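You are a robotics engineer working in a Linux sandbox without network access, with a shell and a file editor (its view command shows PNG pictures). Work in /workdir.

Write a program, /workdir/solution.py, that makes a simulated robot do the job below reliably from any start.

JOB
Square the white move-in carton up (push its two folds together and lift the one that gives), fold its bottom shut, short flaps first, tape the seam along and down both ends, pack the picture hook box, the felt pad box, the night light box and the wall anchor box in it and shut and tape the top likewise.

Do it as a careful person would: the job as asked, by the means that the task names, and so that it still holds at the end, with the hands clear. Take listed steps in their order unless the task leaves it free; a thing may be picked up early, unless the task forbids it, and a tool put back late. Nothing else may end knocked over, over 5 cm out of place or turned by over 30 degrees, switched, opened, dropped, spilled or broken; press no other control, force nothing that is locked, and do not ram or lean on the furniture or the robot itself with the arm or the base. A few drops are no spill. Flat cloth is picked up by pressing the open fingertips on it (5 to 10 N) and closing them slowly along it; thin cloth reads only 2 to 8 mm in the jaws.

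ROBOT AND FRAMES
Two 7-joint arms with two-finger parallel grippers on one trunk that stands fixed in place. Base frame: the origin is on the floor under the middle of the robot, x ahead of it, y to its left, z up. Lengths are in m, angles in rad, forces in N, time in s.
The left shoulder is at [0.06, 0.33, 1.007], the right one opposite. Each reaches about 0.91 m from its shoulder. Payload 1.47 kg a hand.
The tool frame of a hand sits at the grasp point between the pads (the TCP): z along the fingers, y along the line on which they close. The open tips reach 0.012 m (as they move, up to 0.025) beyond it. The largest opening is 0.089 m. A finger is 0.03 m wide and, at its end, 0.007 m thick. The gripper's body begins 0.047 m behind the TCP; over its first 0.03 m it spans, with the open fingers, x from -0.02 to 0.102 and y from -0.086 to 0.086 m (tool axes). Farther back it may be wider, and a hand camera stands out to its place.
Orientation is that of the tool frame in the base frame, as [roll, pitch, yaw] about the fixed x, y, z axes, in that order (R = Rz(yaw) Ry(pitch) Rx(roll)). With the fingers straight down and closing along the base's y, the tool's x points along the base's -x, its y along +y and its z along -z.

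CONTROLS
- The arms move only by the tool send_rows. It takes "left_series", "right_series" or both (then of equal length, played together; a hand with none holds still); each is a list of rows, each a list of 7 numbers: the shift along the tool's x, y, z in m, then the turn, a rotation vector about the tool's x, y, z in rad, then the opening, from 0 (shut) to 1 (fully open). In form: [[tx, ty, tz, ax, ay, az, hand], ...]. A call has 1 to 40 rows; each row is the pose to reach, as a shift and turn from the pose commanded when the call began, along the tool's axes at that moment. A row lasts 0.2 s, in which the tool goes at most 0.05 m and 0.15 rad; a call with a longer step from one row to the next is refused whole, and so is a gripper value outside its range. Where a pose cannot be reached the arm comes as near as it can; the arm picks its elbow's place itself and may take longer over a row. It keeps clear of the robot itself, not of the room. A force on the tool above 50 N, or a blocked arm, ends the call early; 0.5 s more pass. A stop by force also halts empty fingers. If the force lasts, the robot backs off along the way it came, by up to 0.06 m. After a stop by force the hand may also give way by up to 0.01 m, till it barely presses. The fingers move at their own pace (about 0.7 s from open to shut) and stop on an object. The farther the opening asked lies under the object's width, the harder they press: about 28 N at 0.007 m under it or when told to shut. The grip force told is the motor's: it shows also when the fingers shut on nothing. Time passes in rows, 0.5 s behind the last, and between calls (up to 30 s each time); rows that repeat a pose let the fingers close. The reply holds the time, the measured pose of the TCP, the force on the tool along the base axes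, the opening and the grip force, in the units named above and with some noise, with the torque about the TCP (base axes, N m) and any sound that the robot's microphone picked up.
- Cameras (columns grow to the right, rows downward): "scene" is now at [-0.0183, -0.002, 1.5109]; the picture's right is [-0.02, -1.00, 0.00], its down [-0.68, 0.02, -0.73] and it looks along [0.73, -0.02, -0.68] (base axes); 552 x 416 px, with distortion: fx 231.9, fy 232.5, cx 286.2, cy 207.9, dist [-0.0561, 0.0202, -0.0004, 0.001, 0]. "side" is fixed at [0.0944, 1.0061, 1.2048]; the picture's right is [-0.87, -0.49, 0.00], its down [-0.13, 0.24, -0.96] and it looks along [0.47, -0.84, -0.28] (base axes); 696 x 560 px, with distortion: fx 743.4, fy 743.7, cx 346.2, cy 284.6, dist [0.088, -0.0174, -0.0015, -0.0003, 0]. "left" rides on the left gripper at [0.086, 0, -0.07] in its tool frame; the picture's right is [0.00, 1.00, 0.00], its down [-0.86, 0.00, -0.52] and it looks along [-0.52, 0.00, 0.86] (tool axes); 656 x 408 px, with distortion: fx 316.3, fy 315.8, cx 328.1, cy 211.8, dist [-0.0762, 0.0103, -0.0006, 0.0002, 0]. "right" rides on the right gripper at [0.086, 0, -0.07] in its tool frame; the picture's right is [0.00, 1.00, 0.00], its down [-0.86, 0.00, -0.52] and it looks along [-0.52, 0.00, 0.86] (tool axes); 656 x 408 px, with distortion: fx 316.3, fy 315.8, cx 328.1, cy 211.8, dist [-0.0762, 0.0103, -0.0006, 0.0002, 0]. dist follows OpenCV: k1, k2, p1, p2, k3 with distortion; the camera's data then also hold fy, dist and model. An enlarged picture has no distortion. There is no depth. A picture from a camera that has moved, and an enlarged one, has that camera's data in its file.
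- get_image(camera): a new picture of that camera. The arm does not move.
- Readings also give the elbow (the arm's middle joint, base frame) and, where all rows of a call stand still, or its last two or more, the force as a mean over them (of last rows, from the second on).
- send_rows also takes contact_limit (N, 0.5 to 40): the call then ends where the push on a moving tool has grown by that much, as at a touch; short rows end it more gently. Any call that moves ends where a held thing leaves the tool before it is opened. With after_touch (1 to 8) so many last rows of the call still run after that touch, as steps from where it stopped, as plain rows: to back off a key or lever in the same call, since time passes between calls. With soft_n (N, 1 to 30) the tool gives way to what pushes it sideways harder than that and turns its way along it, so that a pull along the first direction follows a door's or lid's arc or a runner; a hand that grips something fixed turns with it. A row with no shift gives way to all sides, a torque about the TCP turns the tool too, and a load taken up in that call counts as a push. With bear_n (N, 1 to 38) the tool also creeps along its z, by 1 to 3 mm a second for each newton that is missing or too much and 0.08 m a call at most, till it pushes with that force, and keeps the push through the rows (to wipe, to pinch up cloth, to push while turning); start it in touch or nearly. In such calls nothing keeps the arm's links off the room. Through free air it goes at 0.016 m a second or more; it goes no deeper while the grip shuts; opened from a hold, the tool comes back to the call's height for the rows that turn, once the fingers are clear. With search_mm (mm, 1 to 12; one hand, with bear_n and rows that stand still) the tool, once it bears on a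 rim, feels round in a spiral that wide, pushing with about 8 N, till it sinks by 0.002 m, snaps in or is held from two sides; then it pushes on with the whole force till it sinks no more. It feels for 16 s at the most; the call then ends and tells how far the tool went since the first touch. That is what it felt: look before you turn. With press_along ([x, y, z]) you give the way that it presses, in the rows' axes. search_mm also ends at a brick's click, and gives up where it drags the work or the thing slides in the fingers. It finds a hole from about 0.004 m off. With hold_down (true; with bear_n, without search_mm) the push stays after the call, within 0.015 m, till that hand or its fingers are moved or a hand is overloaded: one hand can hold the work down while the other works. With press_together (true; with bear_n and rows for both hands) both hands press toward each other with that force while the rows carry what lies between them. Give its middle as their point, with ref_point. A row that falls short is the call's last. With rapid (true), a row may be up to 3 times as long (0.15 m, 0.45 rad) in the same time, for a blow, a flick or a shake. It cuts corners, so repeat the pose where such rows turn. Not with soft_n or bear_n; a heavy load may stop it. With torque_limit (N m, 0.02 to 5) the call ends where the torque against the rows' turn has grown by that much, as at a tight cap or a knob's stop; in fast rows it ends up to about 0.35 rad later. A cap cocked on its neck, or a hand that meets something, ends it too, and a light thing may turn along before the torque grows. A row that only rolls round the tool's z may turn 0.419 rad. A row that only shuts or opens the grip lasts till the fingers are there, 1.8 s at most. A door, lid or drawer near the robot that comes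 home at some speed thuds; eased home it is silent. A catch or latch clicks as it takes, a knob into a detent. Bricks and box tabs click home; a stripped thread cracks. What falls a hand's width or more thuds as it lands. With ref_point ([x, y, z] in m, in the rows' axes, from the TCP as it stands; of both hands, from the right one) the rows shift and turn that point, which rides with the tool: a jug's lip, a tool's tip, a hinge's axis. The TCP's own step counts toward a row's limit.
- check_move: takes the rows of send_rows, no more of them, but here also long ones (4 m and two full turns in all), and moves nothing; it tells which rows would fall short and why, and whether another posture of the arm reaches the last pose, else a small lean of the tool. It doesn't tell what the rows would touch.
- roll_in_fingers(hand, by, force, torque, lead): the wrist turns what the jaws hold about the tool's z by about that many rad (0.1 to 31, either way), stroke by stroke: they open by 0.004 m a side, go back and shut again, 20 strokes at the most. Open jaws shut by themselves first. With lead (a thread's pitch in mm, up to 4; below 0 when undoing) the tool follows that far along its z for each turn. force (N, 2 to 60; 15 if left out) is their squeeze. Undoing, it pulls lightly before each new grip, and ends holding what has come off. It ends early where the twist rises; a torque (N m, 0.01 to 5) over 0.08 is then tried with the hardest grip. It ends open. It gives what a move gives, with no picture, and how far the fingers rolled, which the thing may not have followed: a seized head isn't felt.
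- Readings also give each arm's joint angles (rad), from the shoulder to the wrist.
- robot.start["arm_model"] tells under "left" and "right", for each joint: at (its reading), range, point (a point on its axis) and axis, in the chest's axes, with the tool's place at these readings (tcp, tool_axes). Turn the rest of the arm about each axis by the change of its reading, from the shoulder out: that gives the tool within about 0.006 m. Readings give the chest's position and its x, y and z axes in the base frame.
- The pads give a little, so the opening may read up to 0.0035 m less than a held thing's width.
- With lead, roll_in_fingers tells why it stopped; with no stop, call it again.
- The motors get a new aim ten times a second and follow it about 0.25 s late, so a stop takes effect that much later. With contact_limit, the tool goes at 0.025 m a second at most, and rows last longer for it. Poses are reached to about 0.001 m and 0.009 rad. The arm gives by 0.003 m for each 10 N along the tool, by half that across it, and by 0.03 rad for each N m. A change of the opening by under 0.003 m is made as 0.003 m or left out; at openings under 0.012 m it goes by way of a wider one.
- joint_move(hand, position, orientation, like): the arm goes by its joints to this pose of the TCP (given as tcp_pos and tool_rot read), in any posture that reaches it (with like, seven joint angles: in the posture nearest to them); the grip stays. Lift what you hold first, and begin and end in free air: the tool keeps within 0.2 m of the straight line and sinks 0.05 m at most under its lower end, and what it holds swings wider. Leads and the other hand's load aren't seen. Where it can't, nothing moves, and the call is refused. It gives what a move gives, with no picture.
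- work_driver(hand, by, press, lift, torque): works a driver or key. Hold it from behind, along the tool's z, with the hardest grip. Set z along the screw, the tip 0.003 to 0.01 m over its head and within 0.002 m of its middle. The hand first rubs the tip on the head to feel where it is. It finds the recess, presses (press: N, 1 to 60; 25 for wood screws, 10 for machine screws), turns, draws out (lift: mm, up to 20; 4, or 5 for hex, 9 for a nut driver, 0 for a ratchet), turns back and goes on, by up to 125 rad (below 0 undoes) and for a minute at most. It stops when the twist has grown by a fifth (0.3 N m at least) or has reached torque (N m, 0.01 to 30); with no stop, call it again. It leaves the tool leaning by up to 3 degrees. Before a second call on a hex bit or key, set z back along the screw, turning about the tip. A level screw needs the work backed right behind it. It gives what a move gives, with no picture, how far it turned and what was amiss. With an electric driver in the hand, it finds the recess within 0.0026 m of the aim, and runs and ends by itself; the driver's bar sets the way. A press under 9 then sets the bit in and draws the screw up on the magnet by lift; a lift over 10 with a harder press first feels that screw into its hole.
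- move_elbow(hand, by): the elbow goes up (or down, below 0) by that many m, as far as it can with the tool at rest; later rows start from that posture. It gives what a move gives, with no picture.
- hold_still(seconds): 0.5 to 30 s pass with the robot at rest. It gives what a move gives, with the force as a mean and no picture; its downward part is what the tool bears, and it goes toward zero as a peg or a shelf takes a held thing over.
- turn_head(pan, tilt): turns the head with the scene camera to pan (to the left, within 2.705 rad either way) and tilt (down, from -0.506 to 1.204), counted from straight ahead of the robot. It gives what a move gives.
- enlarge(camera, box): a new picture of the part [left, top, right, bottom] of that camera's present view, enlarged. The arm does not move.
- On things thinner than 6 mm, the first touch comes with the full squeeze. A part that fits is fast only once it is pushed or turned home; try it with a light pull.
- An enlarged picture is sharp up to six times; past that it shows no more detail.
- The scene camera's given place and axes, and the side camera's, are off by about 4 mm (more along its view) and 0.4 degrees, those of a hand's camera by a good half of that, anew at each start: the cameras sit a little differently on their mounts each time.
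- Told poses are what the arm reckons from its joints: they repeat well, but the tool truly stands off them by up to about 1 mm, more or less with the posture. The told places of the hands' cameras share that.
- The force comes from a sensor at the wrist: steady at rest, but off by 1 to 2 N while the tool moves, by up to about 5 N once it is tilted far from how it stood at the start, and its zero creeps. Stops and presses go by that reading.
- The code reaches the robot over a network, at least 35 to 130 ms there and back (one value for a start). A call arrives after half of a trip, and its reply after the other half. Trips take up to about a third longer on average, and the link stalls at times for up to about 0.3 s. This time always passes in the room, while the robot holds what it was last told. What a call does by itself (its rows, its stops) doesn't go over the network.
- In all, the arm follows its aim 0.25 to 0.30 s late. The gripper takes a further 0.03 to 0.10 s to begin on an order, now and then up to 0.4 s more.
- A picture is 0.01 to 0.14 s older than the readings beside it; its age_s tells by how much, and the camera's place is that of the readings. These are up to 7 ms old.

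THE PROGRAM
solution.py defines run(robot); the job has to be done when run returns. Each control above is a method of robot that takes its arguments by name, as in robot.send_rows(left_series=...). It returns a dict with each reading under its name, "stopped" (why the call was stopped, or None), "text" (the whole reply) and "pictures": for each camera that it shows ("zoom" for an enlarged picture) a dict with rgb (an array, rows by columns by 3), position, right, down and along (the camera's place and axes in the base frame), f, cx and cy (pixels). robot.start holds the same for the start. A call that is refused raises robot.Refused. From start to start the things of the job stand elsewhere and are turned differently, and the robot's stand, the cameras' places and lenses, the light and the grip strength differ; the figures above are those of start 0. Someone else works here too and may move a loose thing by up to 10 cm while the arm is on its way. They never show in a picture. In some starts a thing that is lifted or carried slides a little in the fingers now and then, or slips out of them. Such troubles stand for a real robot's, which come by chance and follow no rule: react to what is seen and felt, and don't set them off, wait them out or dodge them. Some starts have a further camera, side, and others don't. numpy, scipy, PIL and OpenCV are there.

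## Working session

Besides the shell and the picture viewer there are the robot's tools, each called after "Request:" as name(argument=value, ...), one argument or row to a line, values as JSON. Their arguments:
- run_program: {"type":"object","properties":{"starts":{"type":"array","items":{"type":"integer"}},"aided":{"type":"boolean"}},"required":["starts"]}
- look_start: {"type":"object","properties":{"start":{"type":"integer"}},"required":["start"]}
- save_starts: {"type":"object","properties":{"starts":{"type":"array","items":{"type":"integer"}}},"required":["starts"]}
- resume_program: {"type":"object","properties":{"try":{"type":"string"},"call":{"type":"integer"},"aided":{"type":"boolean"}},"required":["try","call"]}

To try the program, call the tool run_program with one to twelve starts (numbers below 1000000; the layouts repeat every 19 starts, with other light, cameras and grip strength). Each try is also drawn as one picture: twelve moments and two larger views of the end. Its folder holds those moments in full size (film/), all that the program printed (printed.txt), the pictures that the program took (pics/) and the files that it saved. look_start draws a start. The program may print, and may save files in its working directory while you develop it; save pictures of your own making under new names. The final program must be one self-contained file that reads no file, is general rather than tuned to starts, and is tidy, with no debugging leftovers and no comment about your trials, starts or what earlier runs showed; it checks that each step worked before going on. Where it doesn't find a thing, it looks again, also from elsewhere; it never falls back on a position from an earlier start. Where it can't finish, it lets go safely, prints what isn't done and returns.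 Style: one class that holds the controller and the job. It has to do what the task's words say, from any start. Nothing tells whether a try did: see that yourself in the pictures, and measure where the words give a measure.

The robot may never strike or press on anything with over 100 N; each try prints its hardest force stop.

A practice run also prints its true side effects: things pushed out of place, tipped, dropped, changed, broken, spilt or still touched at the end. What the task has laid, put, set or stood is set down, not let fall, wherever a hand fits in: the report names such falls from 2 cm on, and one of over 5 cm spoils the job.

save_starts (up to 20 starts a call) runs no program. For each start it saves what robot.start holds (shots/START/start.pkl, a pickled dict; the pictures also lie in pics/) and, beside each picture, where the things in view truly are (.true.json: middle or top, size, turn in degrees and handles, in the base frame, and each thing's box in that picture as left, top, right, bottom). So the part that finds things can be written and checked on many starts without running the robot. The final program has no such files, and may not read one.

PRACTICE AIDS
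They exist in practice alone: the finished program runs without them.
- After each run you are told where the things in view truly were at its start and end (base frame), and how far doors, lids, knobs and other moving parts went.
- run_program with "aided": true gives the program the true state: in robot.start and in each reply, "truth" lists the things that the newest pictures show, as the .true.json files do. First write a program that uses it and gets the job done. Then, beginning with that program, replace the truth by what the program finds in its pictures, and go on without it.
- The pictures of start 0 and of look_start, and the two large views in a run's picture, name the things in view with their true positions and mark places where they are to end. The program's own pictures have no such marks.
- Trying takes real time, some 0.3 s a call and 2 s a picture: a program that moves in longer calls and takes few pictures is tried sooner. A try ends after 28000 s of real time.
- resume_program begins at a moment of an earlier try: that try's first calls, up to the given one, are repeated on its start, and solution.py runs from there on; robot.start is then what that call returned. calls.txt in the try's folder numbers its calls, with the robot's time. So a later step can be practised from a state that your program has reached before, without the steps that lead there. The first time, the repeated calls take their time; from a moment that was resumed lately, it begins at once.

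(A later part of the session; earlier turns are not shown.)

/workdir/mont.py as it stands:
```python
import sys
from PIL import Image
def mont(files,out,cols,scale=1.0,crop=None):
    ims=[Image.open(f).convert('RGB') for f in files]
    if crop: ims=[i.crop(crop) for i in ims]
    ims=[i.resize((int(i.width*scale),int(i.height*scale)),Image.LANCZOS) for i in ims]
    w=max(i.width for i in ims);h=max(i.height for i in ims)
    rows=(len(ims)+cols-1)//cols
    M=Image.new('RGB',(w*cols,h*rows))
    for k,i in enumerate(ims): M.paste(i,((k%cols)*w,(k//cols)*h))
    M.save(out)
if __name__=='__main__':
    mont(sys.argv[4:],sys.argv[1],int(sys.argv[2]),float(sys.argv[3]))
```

Request:
run_program(
  starts=[159,160,161,162,163,164,165,166,167,168,169,170],
)

```text
start 159: the program ran to its end; ended at 914 s after 476 calls; force stops 0; side effects: none; picture: runs/104_start159/film.png
truly, at the start (base frame, m): white move-in carton middle [0.632, -0.18, 0.742], turned -96.0 degrees; picture hook box middle [0.693, 0.198, 0.766], turned 173.0 degrees; white move-in carton inside top [0.588, -0.175, 0.818], turned -96.0 degrees; felt pad box middle [0.577, 0.211, 0.763], turned 173.0 degrees; night light box middle [0.681, 0.099, 0.768], turned 173.0 degrees; wall anchor box middle [0.566, 0.112, 0.765], turned 173.0 degrees; spares board middle [0.629, 0.155, 0.744], turned 173.0 degrees; white move-in carton back bottom flap middle [0.529, -0.32, 0.751], turned to 0.0 degrees (shut 90.0, open 0.0); white move-in carton front bottom flap middle [0.544, -0.171, 0.742], turned to 0.0 degrees (shut 90.0, open 0.0); white move-in carton left bottom flap middle [0.551, -0.136, 0.748], turned to 0.0 degrees (shut 90.0, open 0.0); white move-in carton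 right bottom flap middle [0.53, -0.355, 0.744], turned to -0.0 degrees (shut 90.0, open 0.0); white move-in carton back wall middle [0.618, -0.329, 0.751], turned to 178.0 degrees (shut 90.0, open 0.0); white move-in carton left wall middle [0.636, -0.145, 0.748], turned to 2.0 degrees (shut 90.0, open 0.0); white move-in carton right wall middle [0.614, -0.364, 0.744], turned to 2.0 degrees (shut 90.0, open 0.0); white move-in carton back top flap middle [0.706, -0.338, 0.751], turned to 0.0 degrees (shut 90.0, open 0.0); white move-in carton left top flap middle [0.72, -0.153, 0.748], turned to 0.0 degrees (shut 90.0, open 0.0)
truly, at the end (base frame, m): white move-in carton middle [0.605, -0.231, 0.792], turned 163.0 degrees; picture hook box middle [0.664, -0.193, 0.764], turned 74.0 degrees; white move-in carton inside top [0.627, -0.158, 0.748], turned 163.0 degrees; felt pad box middle [0.6, -0.171, 0.76], turned 75.0 degrees; night light box middle [0.668, -0.191, 0.8], turned 74.0 degrees; wall anchor box middle [0.599, -0.173, 0.79], turned 74.0 degrees; red tape gun middle [0.581, -0.528, 0.769], turned 0.0 degrees
truly, parts that move: white move-in carton back bottom flap turns from 90 (shut) to 0 (open) degrees: 0 at the start, -1.5 to 90.4 on the way, 90 at the end; white move-in carton front bottom flap turns from 90 (shut) to 0 (open) degrees: 0 at the start, -0.2 to 90.4 on the way, 90 at the end; white move-in carton left bottom flap turns from 90 (shut) to 0 (open) degrees: 0 at the start, 0 to 154 on the way, 89.7 at the end; white move-in carton right bottom flap turns from 90 (shut) to 0 (open) degrees: -0 at the start, -0 to 151.7 on the way, 89.7 at the end; white move-in carton back wall turns from 90 (shut) to 0 (open) degrees: 178 at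 the start, 45 to 178 on the way, 92.4 at the end; white move-in carton left wall turns from 90 (shut) to 0 (open) degrees: 2 at the start, 2 to 135 on the way, 87.6 at the end; white move-in carton right wall turns from 90 (shut) to 0 (open) degrees: 2 at the start, 2 to 135 on the way, 87.6 at the end; white move-in carton back top flap turns from 90 (shut) to 0 (open) degrees: 0 at the start, -59.3 to 90.8 on the way, 90.3 at the end
The carton is packed and taped.

start 160: the program ran to its end; ended at 1079 s after 528 calls; force stops 0; side effects: none; picture: runs/104_start160/film.png
truly, at the start (base frame, m): picture hook box middle [0.639, 0.158, 0.766], turned 39.0 degrees; white move-in carton inside top [0.645, -0.18, 0.818], turned -90.0 degrees; felt pad box middle [0.73, 0.23, 0.763], turned 39.0 degrees; night light box middle [0.577, 0.235, 0.768], turned 39.0 degrees; wall anchor box middle [0.667, 0.308, 0.765], turned 39.0 degrees; white move-in carton left bottom flap middle [0.605, -0.145, 0.748], turned to 0.0 degrees (shut 90.0, open 0.0); white move-in carton front bottom flap middle [0.601, -0.18, 0.742], turned to 0.0 degrees (shut 90.0, open 0.0); white move-in carton back bottom flap middle [0.601, -0.33, 0.751], turned to 0.0 degrees (shut 90.0, open 0.0); white move-in carton right bottom flap middle [0.605, -0.365, 0.744], turned to -0.0 degrees (shut 90.0, open 0.0); white move-in carton left wall middle [0.69, -0.145, 0.748], turned to 2.0 degrees (shut 90.0, open 0.0); white move-in carton back wall middle [0.69, -0.33, 0.751], turned to 178.0 degrees (shut 90.0, open 0.0); white move-in carton right wall middle [0.69, -0.365, 0.744], turned to 2.0 degrees (shut 90.0, open 0.0)
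truly, at the end (base frame, m): white move-in carton middle [0.608, -0.222, 0.792], turned 161.0 degrees; picture hook box middle [0.676, -0.177, 0.764], turned -109.0 degrees; white move-in carton inside top [0.633, -0.15, 0.748], turned 161.0 degrees; felt pad box middle [0.608, -0.158, 0.76], turned -109.0 degrees; night light box middle [0.677, -0.182, 0.8], turned -109.0 degrees; wall anchor box middle [0.614, -0.157, 0.79], turned -109.0 degrees
truly, parts that move: white move-in carton left bottom flap turns from 90 (shut) to 0 (open) degrees: 0 at the start, 0 to 149.3 on the way, 89.7 at the end; white move-in carton front bottom flap turns from 90 (shut) to 0 (open) degrees: 0 at the start, 0 to 90.3 on the way, 90 at the end; white move-in carton back bottom flap turns from 90 (shut) to 0 (open) degrees: 0 at the start, -1.5 to 90.4 on the way, 90 at the end; white move-in carton right bottom flap turns from 90 (shut) to 0 (open) degrees: -0 at the start, -0 to 153.7 on the way, 89.7 at the end; white move-in carton left wall turns from 90 (shut) to 0 (open) degrees: 2 at the start, 2 to 135 on the way, 87.6 at the end; white move-in carton back wall turns from 90 (shut) to 0 (open) degrees: 178 at the start, 45 to 178 on the way, 92.4 at the end; white move-in carton right wall turns from 90 (shut) to 0 (open) degrees: 2 at the start, 2 to 135 on the way, 87.6 at the end; white move-in carton back top flap turns from 90 (shut) to 0 (open) degrees: 0 at the start, -58.6 to 90.6 on the way, 90.3 at the end
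Trouble: the tape gun hangs askew in the hand
The carton is packed and taped.

start 161: the program ran to its end; ended at 991 s after 495 calls; force stops 0; side effects: none; picture: runs/104_start161/film.png
truly, at the start (base frame, m): white move-in carton middle [0.645, -0.234, 0.742], turned -100.0 degrees; picture hook box middle [0.69, 0.113, 0.766], turned -175.0 degrees; white move-in carton inside top [0.601, -0.226, 0.818], turned -100.0 degrees; felt pad box middle [0.575, 0.103, 0.763], turned -175.0 degrees; night light box middle [0.699, 0.013, 0.768], turned -175.0 degrees; wall anchor box middle [0.583, 0.003, 0.765], turned -175.0 degrees; white move-in carton front bottom flap middle [0.557, -0.219, 0.742], turned to 0.0 degrees (shut 90.0, open 0.0); white move-in carton left bottom flap middle [0.567, -0.185, 0.748], turned to 0.0 degrees (shut 90.0, open 0.0); white move-in carton back bottom flap middle [0.532, -0.366, 0.751], turned to 0.0 degrees (shut 90.0, open 0.0); white move-in carton right bottom flap middle [0.53, -0.402, 0.744], turned to -0.0 degrees (shut 90.0, open 0.0); white move-in carton left wall middle [0.651, -0.199, 0.748], turned to 2.0 degrees (shut 90.0, open 0.0); white move-in carton back wall middle [0.62, -0.381, 0.751], turned to 178.0 degrees (shut 90.0, open 0.0)
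truly, at the end (base frame, m): white move-in carton middle [0.574, -0.276, 0.792], turned 169.0 degrees; picture hook box middle [0.632, -0.23, 0.764], turned 79.0 degrees; white move-in carton inside top [0.589, -0.201, 0.748], turned 169.0 degrees; felt pad box middle [0.561, -0.218, 0.76], turned 79.0 degrees; night light box middle [0.632, -0.232, 0.8], turned 79.0 degrees; wall anchor box middle [0.578, -0.221, 0.789], turned -101.0 degrees; red tape gun middle [0.584, -0.561, 0.769], turned 8.0 degrees
truly, parts that move: white move-in carton front bottom flap turns from 90 (shut) to 0 (open) degrees: 0 at the start, -0.4 to 90.4 on the way, 90 at the end; white move-in carton left bottom flap turns from 90 (shut) to 0 (open) degrees: 0 at the start, 0 to 156.5 on the way, 89.7 at the end; white move-in carton back bottom flap turns from 90 (shut) to 0 (open) degrees: 0 at the start, -1.5 to 90.4 on the way, 90 at the end; white move-in carton right bottom flap turns from 90 (shut) to 0 (open) degrees: -0 at the start, -0 to 151 on the way, 89.7 at the end; white move-in carton left wall turns from 90 (shut) to 0 (open) degrees: 2 at the start, 2 to 135 on the way, 88.5 at the end; white move-in carton back wall turns from 90 (shut) to 0 (open) degrees: 178 at the start, 45 to 178 on the way, 91.5 at the end; white move-in carton back top flap turns from 90 (shut) to 0 (open) degrees: 0 at the start, -59.4 to 90.6 on the way, 90.3 at the end; white move-in carton front top flap turns from 90 (shut) to 0 (open) degrees: 0 at the start, -108.6 to 90.3 on the way, 90.2 at the end
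The carton is packed and taped.

start 162: the program ran to its end; ended at 948 s after 478 calls; force stops 0; side effects: none; picture: runs/104_start162/film.png
truly, at the start (base frame, m): white move-in carton middle [0.655, -0.277, 0.742], turned -106.0 degrees; picture hook box middle [0.63, 0.131, 0.766], turned 78.0 degrees; white move-in carton inside top [0.612, -0.265, 0.818], turned -106.0 degrees; felt pad box middle [0.655, 0.245, 0.763], turned 78.0 degrees; night light box middle [0.533, 0.152, 0.768], turned 78.0 degrees; wall anchor box middle [0.557, 0.266, 0.765], turned 78.0 degrees; white move-in carton left bottom flap middle [0.583, -0.22, 0.748], turned to 0.0 degrees (shut 90.0, open 0.0); white move-in carton front bottom flap middle [0.569, -0.252, 0.742], turned to 0.0 degrees (shut 90.0, open 0.0); white move-in carton back bottom flap middle [0.528, -0.396, 0.751], turned to 0.0 degrees (shut 90.0, open 0.0); white move-in carton left wall middle [0.664, -0.243, 0.748], turned to 2.0 degrees (shut 90.0, open 0.0); white move-in carton right bottom flap middle [0.522, -0.431, 0.744], turned to -0.0 degrees (shut 90.0, open 0.0); white move-in carton back wall middle [0.613, -0.421, 0.751], turned to 178.0 degrees (shut 90.0, open 0.0); white move-in carton left top flap middle [0.746, -0.267, 0.748], turned to 0.0 degrees (shut 90.0, open 0.0)
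truly, at the end (base frame, m): white move-in carton middle [0.606, -0.231, 0.792], turned 163.0 degrees; picture hook box middle [0.669, -0.189, 0.764], turned 74.0 degrees; white move-in carton inside top [0.629, -0.157, 0.748], turned 163.0 degrees; felt pad box middle [0.601, -0.168, 0.76], turned -106.0 degrees; night light box middle [0.669, -0.189, 0.8], turned 74.0 degrees; wall anchor box middle [0.604, -0.169, 0.79], turned 74.0 degrees; red tape gun middle [0.676, -0.624, 0.769], turned 7.0 degrees
truly, parts that move: white move-in carton left bottom flap turns from 90 (shut) to 0 (open) degrees: 0 at the start, 0 to 158.6 on the way, 89.7 at the end; white move-in carton front bottom flap turns from 90 (shut) to 0 (open) degrees: 0 at the start, -0.1 to 90.4 on the way, 90 at the end; white move-in carton back bottom flap turns from 90 (shut) to 0 (open) degrees: 0 at the start, -1.5 to 90.3 on the way, 90 at the end; white move-in carton left wall turns from 90 (shut) to 0 (open) degrees: 2 at the start, 2 to 135 on the way, 87.5 at the end; white move-in carton right bottom flap turns from 90 (shut) to 0 (open) degrees: -0 at the start, -0 to 149.3 on the way, 89.7 at the end; white move-in carton back wall turns from 90 (shut) to 0 (open) degrees: 178 at the start, 45 to 178 on the way, 92.5 at the end; white move-in carton left top flap turns from 90 (shut) to 0 (open) degrees: 0 at the start, 0 to 104.8 on the way, 90 at the end; white move-in carton back top flap turns from 90 (shut) to 0 (open) degrees: 0 at the start, -58.8 to 90.8 on the way, 90.3 at the end
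The carton is packed and taped.

start 163: the program ran to its end; ended at 930 s after 491 calls; force stops 0; side effects: none; picture: runs/104_start163/film.png
truly, at the start (base frame, m): white move-in carton middle [0.59, -0.28, 0.742], turned -90.0 degrees; picture hook box middle [0.538, 0.032, 0.766], turned -79.0 degrees; white move-in carton inside top [0.545, -0.28, 0.818], turned -90.0 degrees; felt pad box middle [0.559, -0.082, 0.763], turned -79.0 degrees; night light box middle [0.636, 0.05, 0.768], turned -79.0 degrees; wall anchor box middle [0.657, -0.064, 0.765], turned -79.0 degrees; spares board middle [0.598, -0.016, 0.744], turned -79.0 degrees; white move-in carton back bottom flap middle [0.501, -0.43, 0.751], turned to 0.0 degrees (shut 90.0, open 0.0); white move-in carton front bottom flap middle [0.501, -0.28, 0.742], turned to 0.0 degrees (shut 90.0, open 0.0); white move-in carton left bottom flap middle [0.505, -0.245, 0.748], turned to 0.0 degrees (shut 90.0, open 0.0); white move-in carton right bottom flap middle [0.505, -0.465, 0.744], turned to -0.0 degrees (shut 90.0, open 0.0); white move-in carton back wall middle [0.59, -0.43, 0.751], turned to 178.0 degrees (shut 90.0, open 0.0); white move-in carton left wall middle [0.59, -0.245, 0.748], turned to 2.0 degrees (shut 90.0, open 0.0); white move-in carton right wall middle [0.59, -0.465, 0.744], turned to 2.0 degrees (shut 90.0, open 0.0); white move-in carton back top flap middle [0.679, -0.43, 0.751], turned to 0.0 degrees (shut 90.0, open 0.0); white move-in carton front top flap middle [0.679, -0.28, 0.742], turned to 0.0 degrees (shut 90.0, open 0.0)
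truly, at the end (base frame, m): white move-in carton middle [0.541, -0.362, 0.792], turned 163.0 degrees; picture hook box middle [0.605, -0.324, 0.764], turned -107.0 degrees; white move-in carton inside top [0.564, -0.288, 0.748], turned 163.0 degrees; felt pad box middle [0.536, -0.297, 0.76], turned -107.0 degrees; night light box middle [0.606, -0.324, 0.8], turned -106.0 degrees; wall anchor box middle [0.54, -0.298, 0.79], turned -106.0 degrees; red tape gun middle [0.598, -0.62, 0.769], turned 15.0 degrees; white move-in carton front top flap middle [0.552, -0.325, 0.843], turned to 90.2 degrees (shut 90.0, open 0.0)
truly, parts that move: white move-in carton back bottom flap turns from 90 (shut) to 0 (open) degrees: 0 at the start, -1.5 to 90.4 on the way, 90 at the end; white move-in carton front bottom flap turns from 90 (shut) to 0 (open) degrees: 0 at the start, -1 to 90.4 on the way, 90 at the end; white move-in carton left bottom flap turns from 90 (shut) to 0 (open) degrees: 0 at the start, 0 to 152.8 on the way, 89.7 at the end; white move-in carton right bottom flap turns from 90 (shut) to 0 (open) degrees: -0 at the start, -0 to 154.9 on the way, 89.7 at the end; white move-in carton back wall turns from 90 (shut) to 0 (open) degrees: 178 at the start, 45 to 178 on the way, 92.3 at the end; white move-in carton left wall turns from 90 (shut) to 0 (open) degrees: 2 at the start, 2 to 135 on the way, 87.7 at the end; white move-in carton right wall turns from 90 (shut) to 0 (open) degrees: 2 at the start, 2 to 135 on the way, 87.7 at the end; white move-in carton back top flap turns from 90 (shut) to 0 (open) degrees: 0 at the start, -58.8 to 90.9 on the way, 90.3 at the end
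The carton is packed and taped.

start 164: the program ran to its end; ended at 927 s after 464 calls; force stops 0; side effects: none; picture: runs/104_start164/film.png
truly, at the start (base frame, m): picture hook box middle [0.62, 0.228, 0.766], turned -90.0 degrees; white move-in carton inside top [0.545, -0.28, 0.818], turned -90.0 degrees; felt pad box middle [0.62, 0.112, 0.763], turned -90.0 degrees; night light box middle [0.72, 0.228, 0.768], turned -90.0 degrees; wall anchor box middle [0.72, 0.112, 0.765], turned -90.0 degrees; white move-in carton back bottom flap middle [0.501, -0.43, 0.751], turned to 0.0 degrees (shut 90.0, open 0.0); white move-in carton front bottom flap middle [0.501, -0.28, 0.742], turned to 0.0 degrees (shut 90.0, open 0.0); white move-in carton right bottom flap middle [0.505, -0.465, 0.744], turned to -0.0 degrees (shut 90.0, open 0.0); white move-in carton left bottom flap middle [0.505, -0.245, 0.748], turned to 0.0 degrees (shut 90.0, open 0.0); white move-in carton back wall middle [0.59, -0.43, 0.751], turned to 178.0 degrees (shut 90.0, open 0.0); white move-in carton right wall middle [0.59, -0.465, 0.744], turned to 2.0 degrees (shut 90.0, open 0.0); white move-in carton left wall middle [0.59, -0.245, 0.748], turned to 2.0 degrees (shut 90.0, open 0.0); white move-in carton back top flap middle [0.679, -0.43, 0.751], turned to 0.0 degrees (shut 90.0, open 0.0); white move-in carton right top flap middle [0.675, -0.465, 0.744], turned to -0.0 degrees (shut 90.0, open 0.0); white move-in carton front top flap middle [0.679, -0.28, 0.742], turned to 0.0 degrees (shut 90.0, open 0.0); white move-in carton left top flap middle [0.675, -0.245, 0.748], turned to 0.0 degrees (shut 90.0, open 0.0)
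truly, at the end (base frame, m): white move-in carton middle [0.575, -0.202, 0.792], turned 156.0 degrees; picture hook box middle [0.642, -0.169, 0.764], turned -112.0 degrees; white move-in carton inside top [0.606, -0.132, 0.748], turned 156.0 degrees; felt pad box middle [0.58, -0.141, 0.76], turned -114.0 degrees; night light box middle [0.647, -0.171, 0.8], turned -112.0 degrees; wall anchor box middle [0.582, -0.142, 0.79], turned -114.0 degrees; red tape gun middle [0.62, -0.624, 0.769], turned 1.0 degrees
truly, parts that move: white move-in carton back bottom flap turns from 90 (shut) to 0 (open) degrees: 0 at the start, -1.5 to 90.4 on the way, 90 at the end; white move-in carton front bottom flap turns from 90 (shut) to 0 (open) degrees: 0 at the start, -0.4 to 90.4 on the way, 90 at the end; white move-in carton right bottom flap turns from 90 (shut) to 0 (open) degrees: -0 at the start, -0 to 152.7 on the way, 89.7 at the end; white move-in carton left bottom flap turns from 90 (shut) to 0 (open) degrees: 0 at the start, 0 to 153 on the way, 89.7 at the end; white move-in carton back wall turns from 90 (shut) to 0 (open) degrees: 178 at the start, 45 to 178 on the way, 92.1 at the end; white move-in carton right wall turns from 90 (shut) to 0 (open) degrees: 2 at the start, 2 to 135 on the way, 87.9 at the end; white move-in carton left wall turns from 90 (shut) to 0 (open) degrees: 2 at the start, 2 to 135 on the way, 87.9 at the end; white move-in carton back top flap turns from 90 (shut) to 0 (open) degrees: 0 at the start, -59 to 90.8 on the way, 90.3 at the end
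The carton is packed and taped.

start 165: the program ran to its end; ended at 925 s after 480 calls; force stops 0; side effects: none; picture: runs/104_start165/film.png
truly, at the start (base frame, m): white move-in carton middle [0.6, -0.183, 0.742], turned -91.0 degrees; picture hook box middle [0.696, 0.106, 0.766], turned 179.0 degrees; white move-in carton inside top [0.556, -0.183, 0.818], turned -91.0 degrees; felt pad box middle [0.58, 0.109, 0.763], turned 179.0 degrees; night light box middle [0.694, 0.006, 0.768], turned 179.0 degrees; wall anchor box middle [0.578, 0.009, 0.765], turned 179.0 degrees; spares board middle [0.637, 0.058, 0.744], turned 179.0 degrees; white move-in carton back bottom flap middle [0.51, -0.332, 0.751], turned to 0.0 degrees (shut 90.0, open 0.0); white move-in carton front bottom flap middle [0.512, -0.182, 0.742], turned to 0.0 degrees (shut 90.0, open 0.0); white move-in carton left bottom flap middle [0.516, -0.147, 0.748], turned to 0.0 degrees (shut 90.0, open 0.0); white move-in carton back wall middle [0.598, -0.333, 0.751], turned to 178.0 degrees (shut 90.0, open 0.0); white move-in carton left wall middle [0.601, -0.148, 0.748], turned to 2.0 degrees (shut 90.0, open 0.0)
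truly, at the end (base frame, m): white move-in carton middle [0.574, -0.277, 0.792], turned 167.0 degrees; picture hook box middle [0.637, -0.232, 0.764], turned 78.0 degrees; white move-in carton inside top [0.592, -0.202, 0.748], turned 167.0 degrees; felt pad box middle [0.565, -0.218, 0.76], turned 78.0 degrees; night light box middle [0.637, -0.232, 0.8], turned 77.0 degrees; wall anchor box middle [0.57, -0.219, 0.79], turned -102.0 degrees
truly, parts that move: white move-in carton back bottom flap turns from 90 (shut) to 0 (open) degrees: 0 at the start, -1.5 to 90.4 on the way, 90 at the end; white move-in carton front bottom flap turns from 90 (shut) to 0 (open) degrees: 0 at the start, -0.7 to 90.4 on the way, 90 at the end; white move-in carton left bottom flap turns from 90 (shut) to 0 (open) degrees: 0 at the start, 0 to 155.5 on the way, 89.7 at the end; white move-in carton back wall turns from 90 (shut) to 0 (open) degrees: 178 at the start, 45 to 178 on the way, 92.5 at the end; white move-in carton left wall turns from 90 (shut) to 0 (open) degrees: 2 at the start, 2 to 135 on the way, 87.5 at the end; white move-in carton right bottom flap turns from 90 (shut) to 0 (open) degrees: -0 at the start, -0 to 152.5 on the way, 89.7 at the end; white move-in carton back top flap turns from 90 (shut) to 0 (open) degrees: 0 at the start, -59.1 to 90.8 on the way, 90.3 at the end; white move-in carton front top flap turns from 90 (shut) to 0 (open) degrees: 0 at the start, -108.8 to 90.3 on the way, 90.2 at the end
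The carton is packed and taped.

start 166: the program ran to its end; ended at 965 s after 503 calls; force stops 0; side effects: none; picture: runs/104_start166/film.png
truly, at the start (base frame, m): white move-in carton middle [0.596, -0.222, 0.742], turned -68.0 degrees; picture hook box middle [0.61, 0.174, 0.766], turned -134.0 degrees; white move-in carton inside top [0.555, -0.238, 0.818], turned -68.0 degrees; felt pad box middle [0.53, 0.09, 0.763], turned -134.0 degrees; night light box middle [0.682, 0.105, 0.768], turned -134.0 degrees; wall anchor box middle [0.602, 0.021, 0.765], turned -134.0 degrees; spares board middle [0.606, 0.097, 0.744], turned -134.0 degrees; white move-in carton left bottom flap middle [0.504, -0.221, 0.748], turned to 0.0 degrees (shut 90.0, open 0.0); white move-in carton front bottom flap middle [0.514, -0.255, 0.742], turned to 0.0 degrees (shut 90.0, open 0.0); white move-in carton left wall middle [0.583, -0.189, 0.748], turned to 2.0 degrees (shut 90.0, open 0.0); white move-in carton back bottom flap middle [0.569, -0.394, 0.751], turned to 0.0 degrees (shut 90.0, open 0.0); white move-in carton left top flap middle [0.662, -0.158, 0.748], turned to 0.0 degrees (shut 90.0, open 0.0); white move-in carton right bottom flap middle [0.586, -0.425, 0.744], turned to -0.0 degrees (shut 90.0, open 0.0); white move-in carton back wall middle [0.652, -0.361, 0.751], turned to 178.0 degrees (shut 90.0, open 0.0)
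truly, at the end (base frame, m): white move-in carton middle [0.586, -0.27, 0.792], turned 168.0 degrees; picture hook box middle [0.643, -0.226, 0.764], turned 79.0 degrees; white move-in carton inside top [0.602, -0.195, 0.748], turned 168.0 degrees; felt pad box middle [0.576, -0.21, 0.76], turned -102.0 degrees; night light box middle [0.647, -0.228, 0.8], turned 77.0 degrees; wall anchor box middle [0.578, -0.212, 0.79], turned -102.0 degrees; red tape gun middle [0.605, -0.555, 0.769], turned -2.0 degrees
truly, parts that move: white move-in carton left bottom flap turns from 90 (shut) to 0 (open) degrees: 0 at the start, 0 to 158.1 on the way, 89.7 at the end; white move-in carton front bottom flap turns from 90 (shut) to 0 (open) degrees: 0 at the start, 0 to 90.5 on the way, 90 at the end; white move-in carton left wall turns from 90 (shut) to 0 (open) degrees: 2 at the start, 2 to 135 on the way, 87.5 at the end; white move-in carton back bottom flap turns from 90 (shut) to 0 (open) degrees: 0 at the start, -1.5 to 90.4 on the way, 90 at the end; white move-in carton left top flap turns from 90 (shut) to 0 (open) degrees: 0 at the start, 0 to 104.9 on the way, 90 at the end; white move-in carton right bottom flap turns from 90 (shut) to 0 (open) degrees: -0 at the start, -0 to 151.9 on the way, 89.7 at the end; white move-in carton back wall turns from 90 (shut) to 0 (open) degrees: 178 at the start, 45 to 178 on the way, 92.5 at the end; white move-in carton front top flap turns from 90 (shut) to 0 (open) degrees: 0 at the start, -109.5 to 90.3 on the way, 90.2 at the end
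The carton is packed and taped.

start 167: the program ran to its end; ended at 951 s after 474 calls; force stops 0; side effects: none; picture: runs/104_start167/film.png
truly, at the start (base frame, m): picture hook box middle [0.682, 0.032, 0.766], turned 79.0 degrees; white move-in carton inside top [0.754, -0.347, 0.818], turned 90.0 degrees; felt pad box middle [0.704, 0.146, 0.763], turned 79.0 degrees; night light box middle [0.584, 0.05, 0.768], turned 79.0 degrees; wall anchor box middle [0.606, 0.164, 0.765], turned 79.0 degrees; white move-in carton left top flap middle [0.624, -0.382, 0.748], turned to 0.0 degrees (shut 90.0, open 0.0); white move-in carton front top flap middle [0.62, -0.347, 0.742], turned to 0.0 degrees (shut 90.0, open 0.0); spares board middle [0.644, 0.098, 0.744], turned 79.0 degrees; white move-in carton back top flap middle [0.62, -0.197, 0.751], turned to 0.0 degrees (shut 90.0, open 0.0); white move-in carton left wall middle [0.709, -0.382, 0.748], turned to 2.0 degrees (shut 90.0, open 0.0); white move-in carton right top flap middle [0.624, -0.162, 0.744], turned to -0.0 degrees (shut 90.0, open 0.0); white move-in carton back wall middle [0.709, -0.197, 0.751], turned to 178.0 degrees (shut 90.0, open 0.0); white move-in carton left bottom flap middle [0.794, -0.382, 0.748], turned to 0.0 degrees (shut 90.0, open 0.0)
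truly, at the end (base frame, m): white move-in carton middle [0.642, -0.087, 0.792], turned -13.0 degrees; picture hook box middle [0.671, -0.194, 0.764], turned 77.0 degrees; white move-in carton inside top [0.625, -0.162, 0.748], turned -13.0 degrees; felt pad box middle [0.605, -0.179, 0.76], turned 77.0 degrees; night light box middle [0.676, -0.196, 0.8], turned 77.0 degrees; wall anchor box middle [0.61, -0.18, 0.79], turned 78.0 degrees
truly, parts that move: white move-in carton left top flap turns from 90 (shut) to 0 (open) degrees: 0 at the start, 0 to 112.8 on the way, 89.9 at the end; white move-in carton front top flap turns from 90 (shut) to 0 (open) degrees: 0 at the start, -58.7 to 90.9 on the way, 90.3 at the end; white move-in carton back top flap turns from 90 (shut) to 0 (open) degrees: 0 at the start, -108.8 to 90.3 on the way, 90.2 at the end; white move-in carton left wall turns from 90 (shut) to 0 (open) degrees: 2 at the start, 2 to 135 on the way, 88.1 at the end; white move-in carton right top flap turns from 90 (shut) to 0 (open) degrees: -0 at the start, -0 to 104.7 on the way, 89.9 at the end; white move-in carton back wall turns from 90 (shut) to 0 (open) degrees: 178 at the start, 45 to 178 on the way, 92 at the end; white move-in carton left bottom flap turns from 90 (shut) to 0 (open) degrees: 0 at the start, 0 to 152.4 on the way, 89.7 at the end; white move-in carton right wall turns from 90 (shut) to 0 (open) degrees: 2 at the start, 2 to 135 on the way, 88.1 at the end
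The carton is packed and taped.

start 168: the program ran to its end; ended at 896 s after 449 calls; force stops 0; side effects: none; picture: runs/104_start168/film.png
truly, at the start (base frame, m): white move-in carton middle [0.625, -0.072, 0.742], turned -79.0 degrees; picture hook box middle [0.588, 0.306, 0.766], turned -56.0 degrees; white move-in carton inside top [0.581, -0.08, 0.818], turned -79.0 degrees; felt pad box middle [0.653, 0.21, 0.763], turned -56.0 degrees; night light box middle [0.67, 0.362, 0.768], turned -56.0 degrees; wall anchor box middle [0.736, 0.267, 0.765], turned -56.0 degrees; white move-in carton left bottom flap middle [0.535, -0.054, 0.748], turned to 0.0 degrees (shut 90.0, open 0.0); white move-in carton front bottom flap middle [0.538, -0.089, 0.742], turned to 0.0 degrees (shut 90.0, open 0.0); white move-in carton back bottom flap middle [0.566, -0.236, 0.751], turned to 0.0 degrees (shut 90.0, open 0.0); white move-in carton left wall middle [0.619, -0.038, 0.748], turned to 2.0 degrees (shut 90.0, open 0.0); white move-in carton back wall middle [0.654, -0.219, 0.751], turned to 178.0 degrees (shut 90.0, open 0.0); white move-in carton left top flap middle [0.702, -0.022, 0.748], turned to 0.0 degrees (shut 90.0, open 0.0); white move-in carton front top flap middle [0.713, -0.055, 0.742], turned to 0.0 degrees (shut 90.0, open 0.0); white move-in carton back top flap middle [0.741, -0.202, 0.751], turned to 0.0 degrees (shut 90.0, open 0.0); spares board middle [0.662, 0.286, 0.744], turned -56.0 degrees
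truly, at the end (base frame, m): white move-in carton middle [0.61, -0.229, 0.792], turned 163.0 degrees; picture hook box middle [0.674, -0.189, 0.764], turned -108.0 degrees; white move-in carton inside top [0.633, -0.156, 0.748], turned 163.0 degrees; felt pad box middle [0.607, -0.167, 0.76], turned -108.0 degrees; night light box middle [0.676, -0.191, 0.8], turned -108.0 degrees; wall anchor box middle [0.609, -0.168, 0.79], turned -108.0 degrees
truly, parts that move: white move-in carton left bottom flap turns from 90 (shut) to 0 (open) degrees: 0 at the start, 0 to 156 on the way, 89.7 at the end; white move-in carton front bottom flap turns from 90 (shut) to 0 (open) degrees: 0 at the start, -1.5 to 90.4 on the way, 90 at the end; white move-in carton back bottom flap turns from 90 (shut) to 0 (open) degrees: 0 at the start, -1.5 to 90.3 on the way, 90 at the end; white move-in carton left wall turns from 90 (shut) to 0 (open) degrees: 2 at the start, 2 to 135 on the way, 87.5 at the end; white move-in carton back wall turns from 90 (shut) to 0 (open) degrees: 178 at the start, 45 to 178 on the way, 92.5 at the end; white move-in carton left top flap turns from 90 (shut) to 0 (open) degrees: 0 at the start, 0 to 104.6 on the way, 90 at the end; white move-in carton front top flap turns from 90 (shut) to 0 (open) degrees: 0 at the start, -108.8 to 90.3 on the way, 90.2 at the end; white move-in carton back top flap turns from 90 (shut) to 0 (open) degrees: 0 at the start, -58.6 to 90.8 on the way, 90.3 at the end
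The carton is packed and taped.

start 169: the program ran to its end; ended at 875 s after 453 calls; force stops 0; side effects: none; picture: runs/104_start169/film.png
truly, at the start (base frame, m): white move-in carton middle [0.552, -0.173, 0.742], turned -69.0 degrees; picture hook box middle [0.616, 0.187, 0.766], turned 106.0 degrees; white move-in carton inside top [0.511, -0.188, 0.818], turned -69.0 degrees; felt pad box middle [0.584, 0.299, 0.763], turned 106.0 degrees; night light box middle [0.52, 0.16, 0.768], turned 106.0 degrees; wall anchor box middle [0.488, 0.271, 0.765], turned 106.0 degrees; spares board middle [0.552, 0.229, 0.744], turned 106.0 degrees; white move-in carton left bottom flap middle [0.46, -0.17, 0.748], turned to 0.0 degrees (shut 90.0, open 0.0); white move-in carton front bottom flap middle [0.469, -0.204, 0.742], turned to 0.0 degrees (shut 90.0, open 0.0); white move-in carton back bottom flap middle [0.522, -0.344, 0.751], turned to 0.0 degrees (shut 90.0, open 0.0); white move-in carton left wall middle [0.54, -0.14, 0.748], turned to 2.0 degrees (shut 90.0, open 0.0); white move-in carton back wall middle [0.605, -0.313, 0.751], turned to 178.0 degrees (shut 90.0, open 0.0); white move-in carton left top flap middle [0.619, -0.11, 0.748], turned to 0.0 degrees (shut 90.0, open 0.0); white move-in carton front top flap middle [0.635, -0.141, 0.742], turned to 0.0 degrees (shut 90.0, open 0.0); white move-in carton back top flap middle [0.688, -0.282, 0.751], turned to 0.0 degrees (shut 90.0, open 0.0)
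truly, at the end (base frame, m): white move-in carton middle [0.571, -0.193, 0.792], turned 154.0 degrees; picture hook box middle [0.639, -0.163, 0.764], turned 66.0 degrees; white move-in carton inside top [0.605, -0.124, 0.748], turned 154.0 degrees; felt pad box middle [0.578, -0.134, 0.76], turned 65.0 degrees; night light box middle [0.641, -0.164, 0.8], turned 64.0 degrees; wall anchor box middle [0.581, -0.134, 0.79], turned 64.0 degrees; red tape gun middle [0.602, -0.532, 0.769], turned 20.0 degrees
truly, parts that move: white move-in carton left bottom flap turns from 90 (shut) to 0 (open) degrees: 0 at the start, 0 to 154.4 on the way, 89.7 at the end; white move-in carton front bottom flap turns from 90 (shut) to 0 (open) degrees: 0 at the start, -1.3 to 90.4 on the way, 90 at the end; white move-in carton back bottom flap turns from 90 (shut) to 0 (open) degrees: 0 at the start, -1.5 to 90.4 on the way, 90 at the end; white move-in carton left wall turns from 90 (shut) to 0 (open) degrees: 2 at the start, 2 to 135 on the way, 88.1 at the end; white move-in carton back wall turns from 90 (shut) to 0 (open) degrees: 178 at the start, 45 to 178 on the way, 91.9 at the end; white move-in carton left top flap turns from 90 (shut) to 0 (open) degrees: 0 at the start, 0 to 104.6 on the way, 89.9 at the end; white move-in carton front top flap turns from 90 (shut) to 0 (open) degrees: 0 at the start, -108.6 to 90.3 on the way, 90.2 at the end; white move-in carton back top flap turns from 90 (shut) to 0 (open) degrees: 0 at the start, -59.1 to 90.6 on the way, 90.2 at the end
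The carton is packed and taped.

start 170: the program ran to its end; ended at 926 s after 459 calls; force stops 0; side effects: none; picture: runs/104_start170/film.png
truly, at the start (base frame, m): white move-in carton middle [0.668, -0.175, 0.742], turned -83.0 degrees; picture hook box middle [0.608, 0.135, 0.766], turned -51.0 degrees; white move-in carton inside top [0.624, -0.18, 0.818], turned -83.0 degrees; felt pad box middle [0.681, 0.045, 0.763], turned -51.0 degrees; night light box middle [0.686, 0.198, 0.768], turned -51.0 degrees; wall anchor box middle [0.759, 0.108, 0.765], turned -51.0 degrees; spares board middle [0.684, 0.121, 0.744], turned -51.0 degrees; white move-in carton left bottom flap middle [0.58, -0.15, 0.748], turned to 0.0 degrees (shut 90.0, open 0.0); white move-in carton front bottom flap middle [0.58, -0.186, 0.742], turned to 0.0 degrees (shut 90.0, open 0.0); white move-in carton back bottom flap middle [0.599, -0.334, 0.751], turned to 0.0 degrees (shut 90.0, open 0.0); white move-in carton right bottom flap middle [0.608, -0.369, 0.744], turned to -0.0 degrees (shut 90.0, open 0.0); white move-in carton left wall middle [0.664, -0.14, 0.748], turned to 2.0 degrees (shut 90.0, open 0.0); white move-in carton back wall middle [0.687, -0.323, 0.751], turned to 178.0 degrees (shut 90.0, open 0.0)
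truly, at the end (base frame, m): white move-in carton middle [0.61, -0.235, 0.792], turned 163.0 degrees; picture hook box middle [0.675, -0.194, 0.764], turned -106.0 degrees; white move-in carton inside top [0.632, -0.161, 0.748], turned 163.0 degrees; felt pad box middle [0.607, -0.174, 0.76], turned -106.0 degrees; night light box middle [0.678, -0.195, 0.8], turned -107.0 degrees; wall anchor box middle [0.61, -0.174, 0.79], turned -106.0 degrees
truly, parts that move: white move-in carton left bottom flap turns from 90 (shut) to 0 (open) degrees: 0 at the start, 0 to 150.4 on the way, 89.7 at the end; white move-in carton front bottom flap turns from 90 (shut) to 0 (open) degrees: 0 at the start, -0.2 to 90.4 on the way, 90 at the end; white move-in carton back bottom flap turns from 90 (shut) to 0 (open) degrees: 0 at the start, -1.5 to 90.4 on the way, 90 at the end; white move-in carton right bottom flap turns from 90 (shut) to 0 (open) degrees: -0 at the start, -0 to 158.2 on the way, 89.7 at the end; white move-in carton left wall turns from 90 (shut) to 0 (open) degrees: 2 at the start, 2 to 135 on the way, 87.9 at the end; white move-in carton back wall turns from 90 (shut) to 0 (open) degrees: 178 at the start, 45 to 178 on the way, 92.1 at the end; white move-in carton right wall turns from 90 (shut) to 0 (open) degrees: 2 at the start, 2 to 135 on the way, 87.9 at the end; white move-in carton back top flap turns from 90 (shut) to 0 (open) degrees: 0 at the start, -58.9 to 90.6 on the way, 90.3 at the end
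The carton is packed and taped.
```

```bash
cd /workdir; fs=""; for d in runs/104_start*; do fs="$fs $(ls $d/pics/*zoom.png | tail -2 | head -1)"; done; python3 mont.py v/a.png 4 0.6 $fs; ls runs/104_start160; ls runs/104_start160/pics | tr '\n' ' '; head -c 1500 runs/104_start160/calls.txt
```

```text
calls.txt
film
film.png
pics
printed.txt
solution.py
000_left.json 000_left.png 000_right.json 000_right.png 000_scene.json 000_scene.png 000_side.json 000_side.png 007_scene.json 007_scene.png 008_zoom.json 008_zoom.png 009_zoom.json 009_zoom.png 012_right.json 012_right.png 014_zoom.json 014_zoom.png 015_zoom.json 015_zoom.png 017_zoom.json 017_zoom.png 018_scene.json 018_scene.png 019_zoom.json 019_zoom.png 020_zoom.json 020_zoom.png 023_zoom.json 023_zoom.png 035_zoom.json 035_zoom.png 039_zoom.json 039_zoom.png 062_zoom.json 062_zoom.png 066_zoom.json 066_zoom.png 069_zoom.json 069_zoom.png 080_zoom.json 080_zoom.png 083_zoom.json 083_zoom.png 091_zoom.json 091_zoom.png 092_zoom.json 092_zoom.png 096_zoom.json 096_zoom.png 116_zoom.json 116_zoom.png 120_zoom.json 120_zoom.png 123_zoom.json 123_zoom.png 127_zoom.json 127_zoom.png 135_zoom.json 135_zoom.png 136_zoom.json 136_zoom.png 139_zoom.json 139_zoom.png 166_right.json 166_right.png 171_right.json 171_right.png 172_zoom.json 172_zoom.png 175_right.json 175_right.png 178_right.json 178_right.png 206_right.json 206_right.png 240_zoom.json 240_zoom.png 241_zoom.json 241_zoom.png 242_zoom.json 242_zoom.png 243_zoom.json 243_zoom.png 245_zoom.json 245_zoom.png 255_zoom.json 255_zoom.png 258_zoom.json 258_zoom.png 267_zoom.json 267_zoom.png 271_zoom.json 271_zoom.png 287_zoom.json 287_zoom.png 288_scene.json 288_scene.png 289_zoom.json 289_zoom.png 290_zoom.json 290_zoom.png 292_left.json 292_left.png 298_zoom.json 298_zoom.png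 301_zoom.json 301_zoom.png 310_left.json 310_left.png 314_zoom.json 314_zoom.png 315_scene.json 315_scene.png 316_zoom.json 316_zoom.png 317_zoom.json 317_zoom.png 319_left.json 319_left.png 325_zoom.json 325_zoom.png 328_zoom.json 328_zoom.png 337_left.json 337_left.png 341_zoom.json 341_zoom.png 342_scene.json 342_scene.png 343_zoom.json 343_zoom.png 344_zoom.json 344_zoom.png 346_left.json 346_left.png 352_zoom.json 352_zoom.png 355_zoom.json 355_zoom.png 364_left.json 364_left.png 369_zoom.json 369_zoom.png 370_scene.json 370_scene.png 371_zoom.json 371_zoom.png 372_zoom.json 372_zoom.png 374_left.json 374_left.png 380_zoom.json 380_zoom.png 383_zoom.json 383_zoom.png 392_left.json 392_left.png 397_zoom.json 397_zoom.png 398_zoom.json 398_zoom.png 401_zoom.json 401_zoom.png 416_zoom.json 416_zoom.png 460_right.json 460_right.png 464_right.json 464_right.png 465_zoom.json 465_zoom.png 468_right.json 468_right.png 470_right.json 470_right.png 485_zoom.json 485_zoom.png 486_zoom.json 486_zoom.png 489_zoom.json 489_zoom.png 515_right.json 515_right.png 519_right.json 519_right.png 520_zoom.json 520_zoom.png 523_right.json 523_right.png 525_right.json 525_right.png 554_right.json 554_right.png 579_zoom.json 579_zoom.png 580_zoom.json 580_zoom.png 581_zoom.json 581_zoom.png 1 5.3 s send_rows
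2 7.7 s send_rows
3 9.9 s joint_move
4 11.2 s turn_head
5 11.3 s get_image
6 11.4 s enlarge
7 12.0 s enlarge
8 16.3 s send_rows
9 16.4 s get_image
10 21.2 s send_rows
11 21.3 s enlarge
12 21.5 s enlarge
13 22.2 s enlarge
14 22.4 s get_image
15 22.5 s enlarge
16 23.1 s enlarge
17 28.4 s send_rows
18 28.5 s enlarge
19 30.0 s send_rows
20 32.1 s send_rows
21 33.0 s send_rows
22 33.9 s send_rows
23 34.7 s send_rows
24 35.8 s send_rows
25 36.9 s send_rows
26 42.1 s send_rows
27 43.0 s send_rows
28 43.1 s enlarge
29 48.6 s send_rows
30 50.7 s send_rows
31 50.8 s enlarge
32 52.7 s send_rows
33 54.8 s send_rows
34 56.5 s send_rows
35 59.2 s send_rows
36 60.1 s send_rows
37 62.4 s send_rows
38 66.0 s send_rows
39 67.5 s send_rows
40 68.3 s send_rows
41 72.6 s send_rows
42 77.9 s send_rows
43 79.9 s send_rows
44 92.5 s hold_still
45 96.4 s send_rows
46 97.9 s send_rows
47 98.0 s enlarge
48 103.2 s send_rows
49 104.7 s joint_move
50 104.8 s enlarge
51 110.0 s send_rows
52 110.2 s enlarge
53 111.5 s send_rows
54 112.9 s send_rows
55 114.7 s send_rows
56 120.0 s send_rows
57 121.3 s send_rows
58 124.6 s send_rows
59 126.6 s send_rows
60 131.4 s send_rows
61 131.5 s enlarge
62 136.5 s send_rows
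63 136.6 s enlarge
64 138.3 s send_rows
65 139.6 s send_rows
66 146.7 s send_rows
67 147.8 s send_rows
68 149.6 s send_rows
69 153.2 s send_rows
70 153.3 s enlarge
71 153.7 s enlarge
72 159.3 s send_rows
73 161.8 s send_rows
74 161.9 s enlarge
75 163.9 s send_rows
76 165.3 s send_r
```

View /workdir/v/a.png

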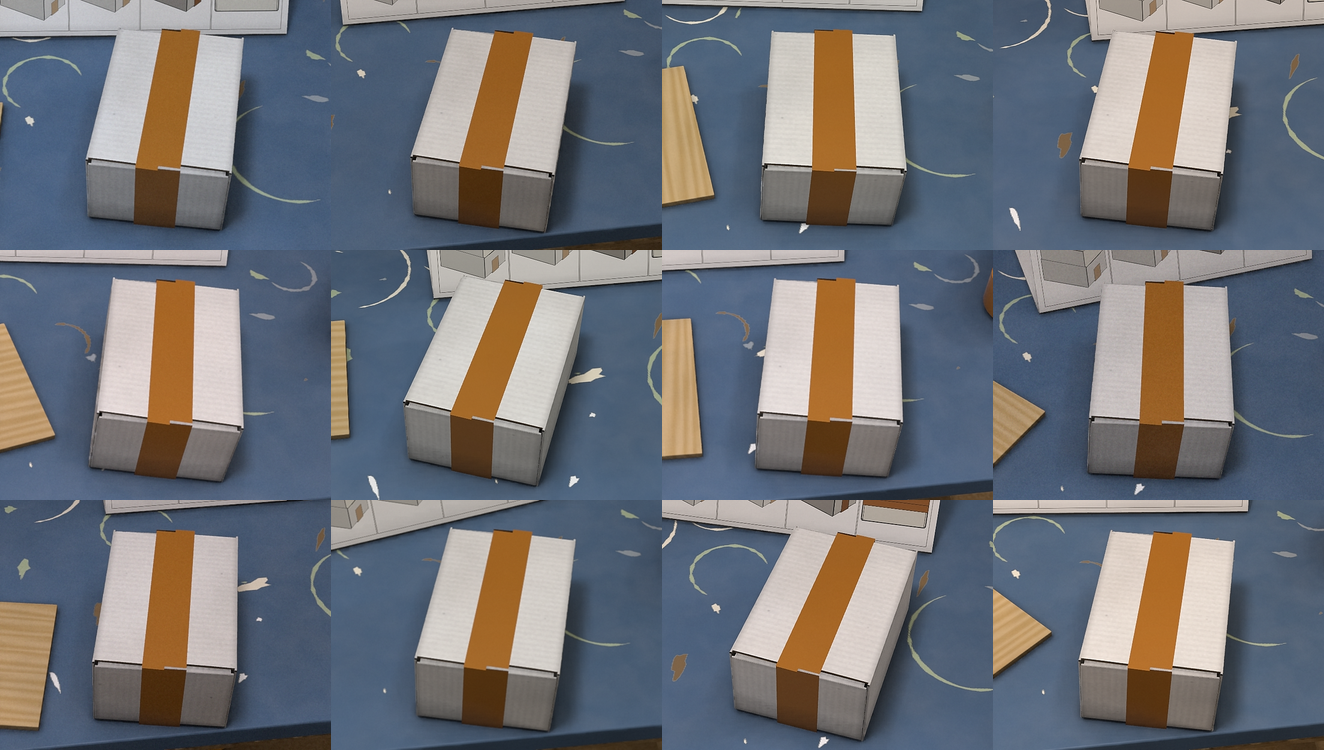

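View /workdir/runs/104_start160/film.png

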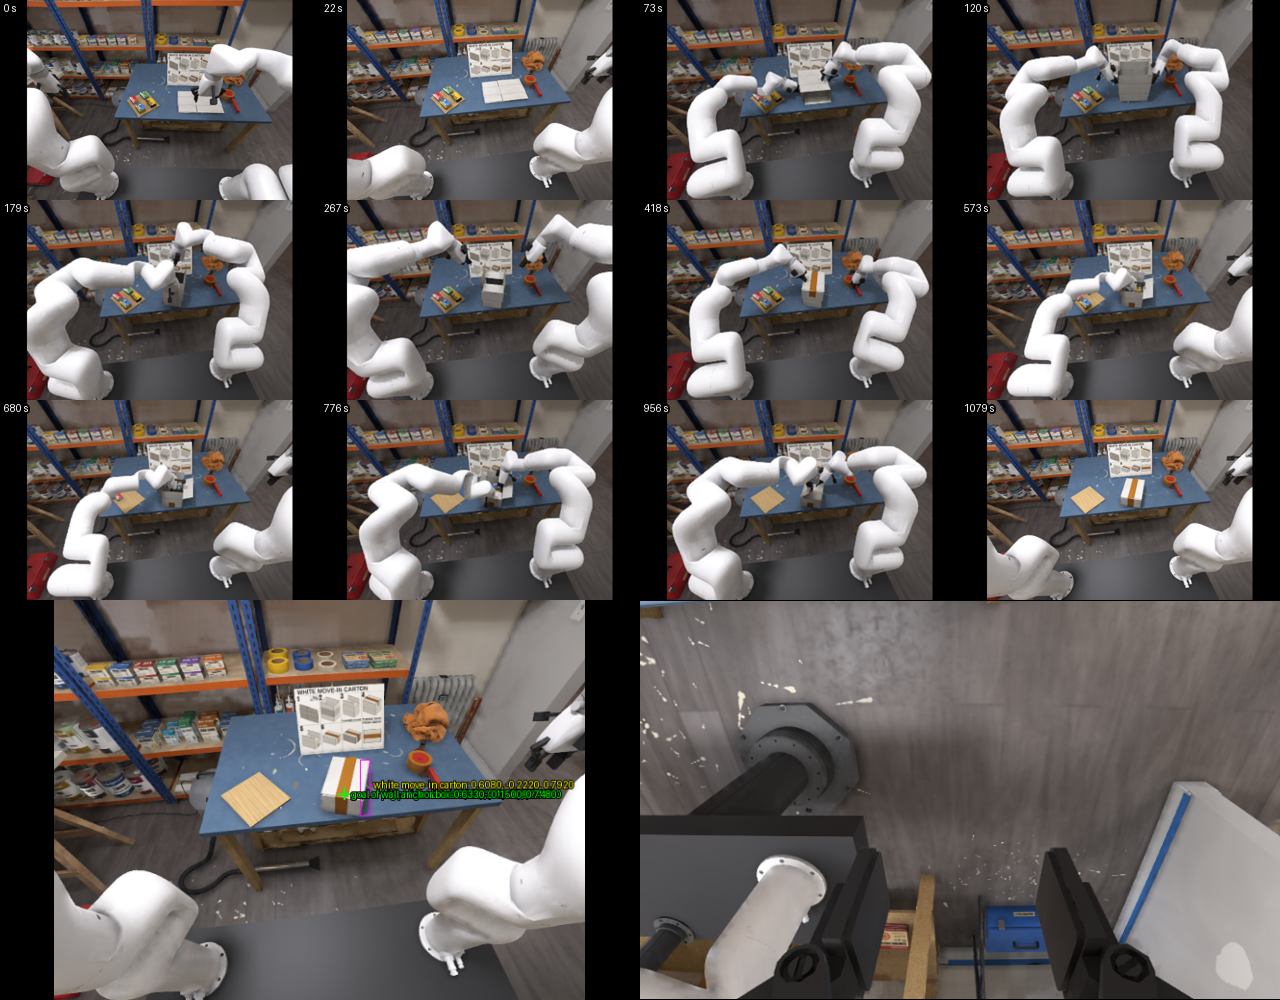

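```bash
cd /workdir && p=runs/104_start160/pics; python3 mont.py v/a.png 3 0.65 $p/464_right.png $p/468_right.png $p/470_right.png $p/519_right.png $p/523_right.png $p/525_right.png; cat runs/104_start160/printed.txt
```

```text
Trouble: the tape gun hangs askew in the hand
The carton is packed and taped.
```

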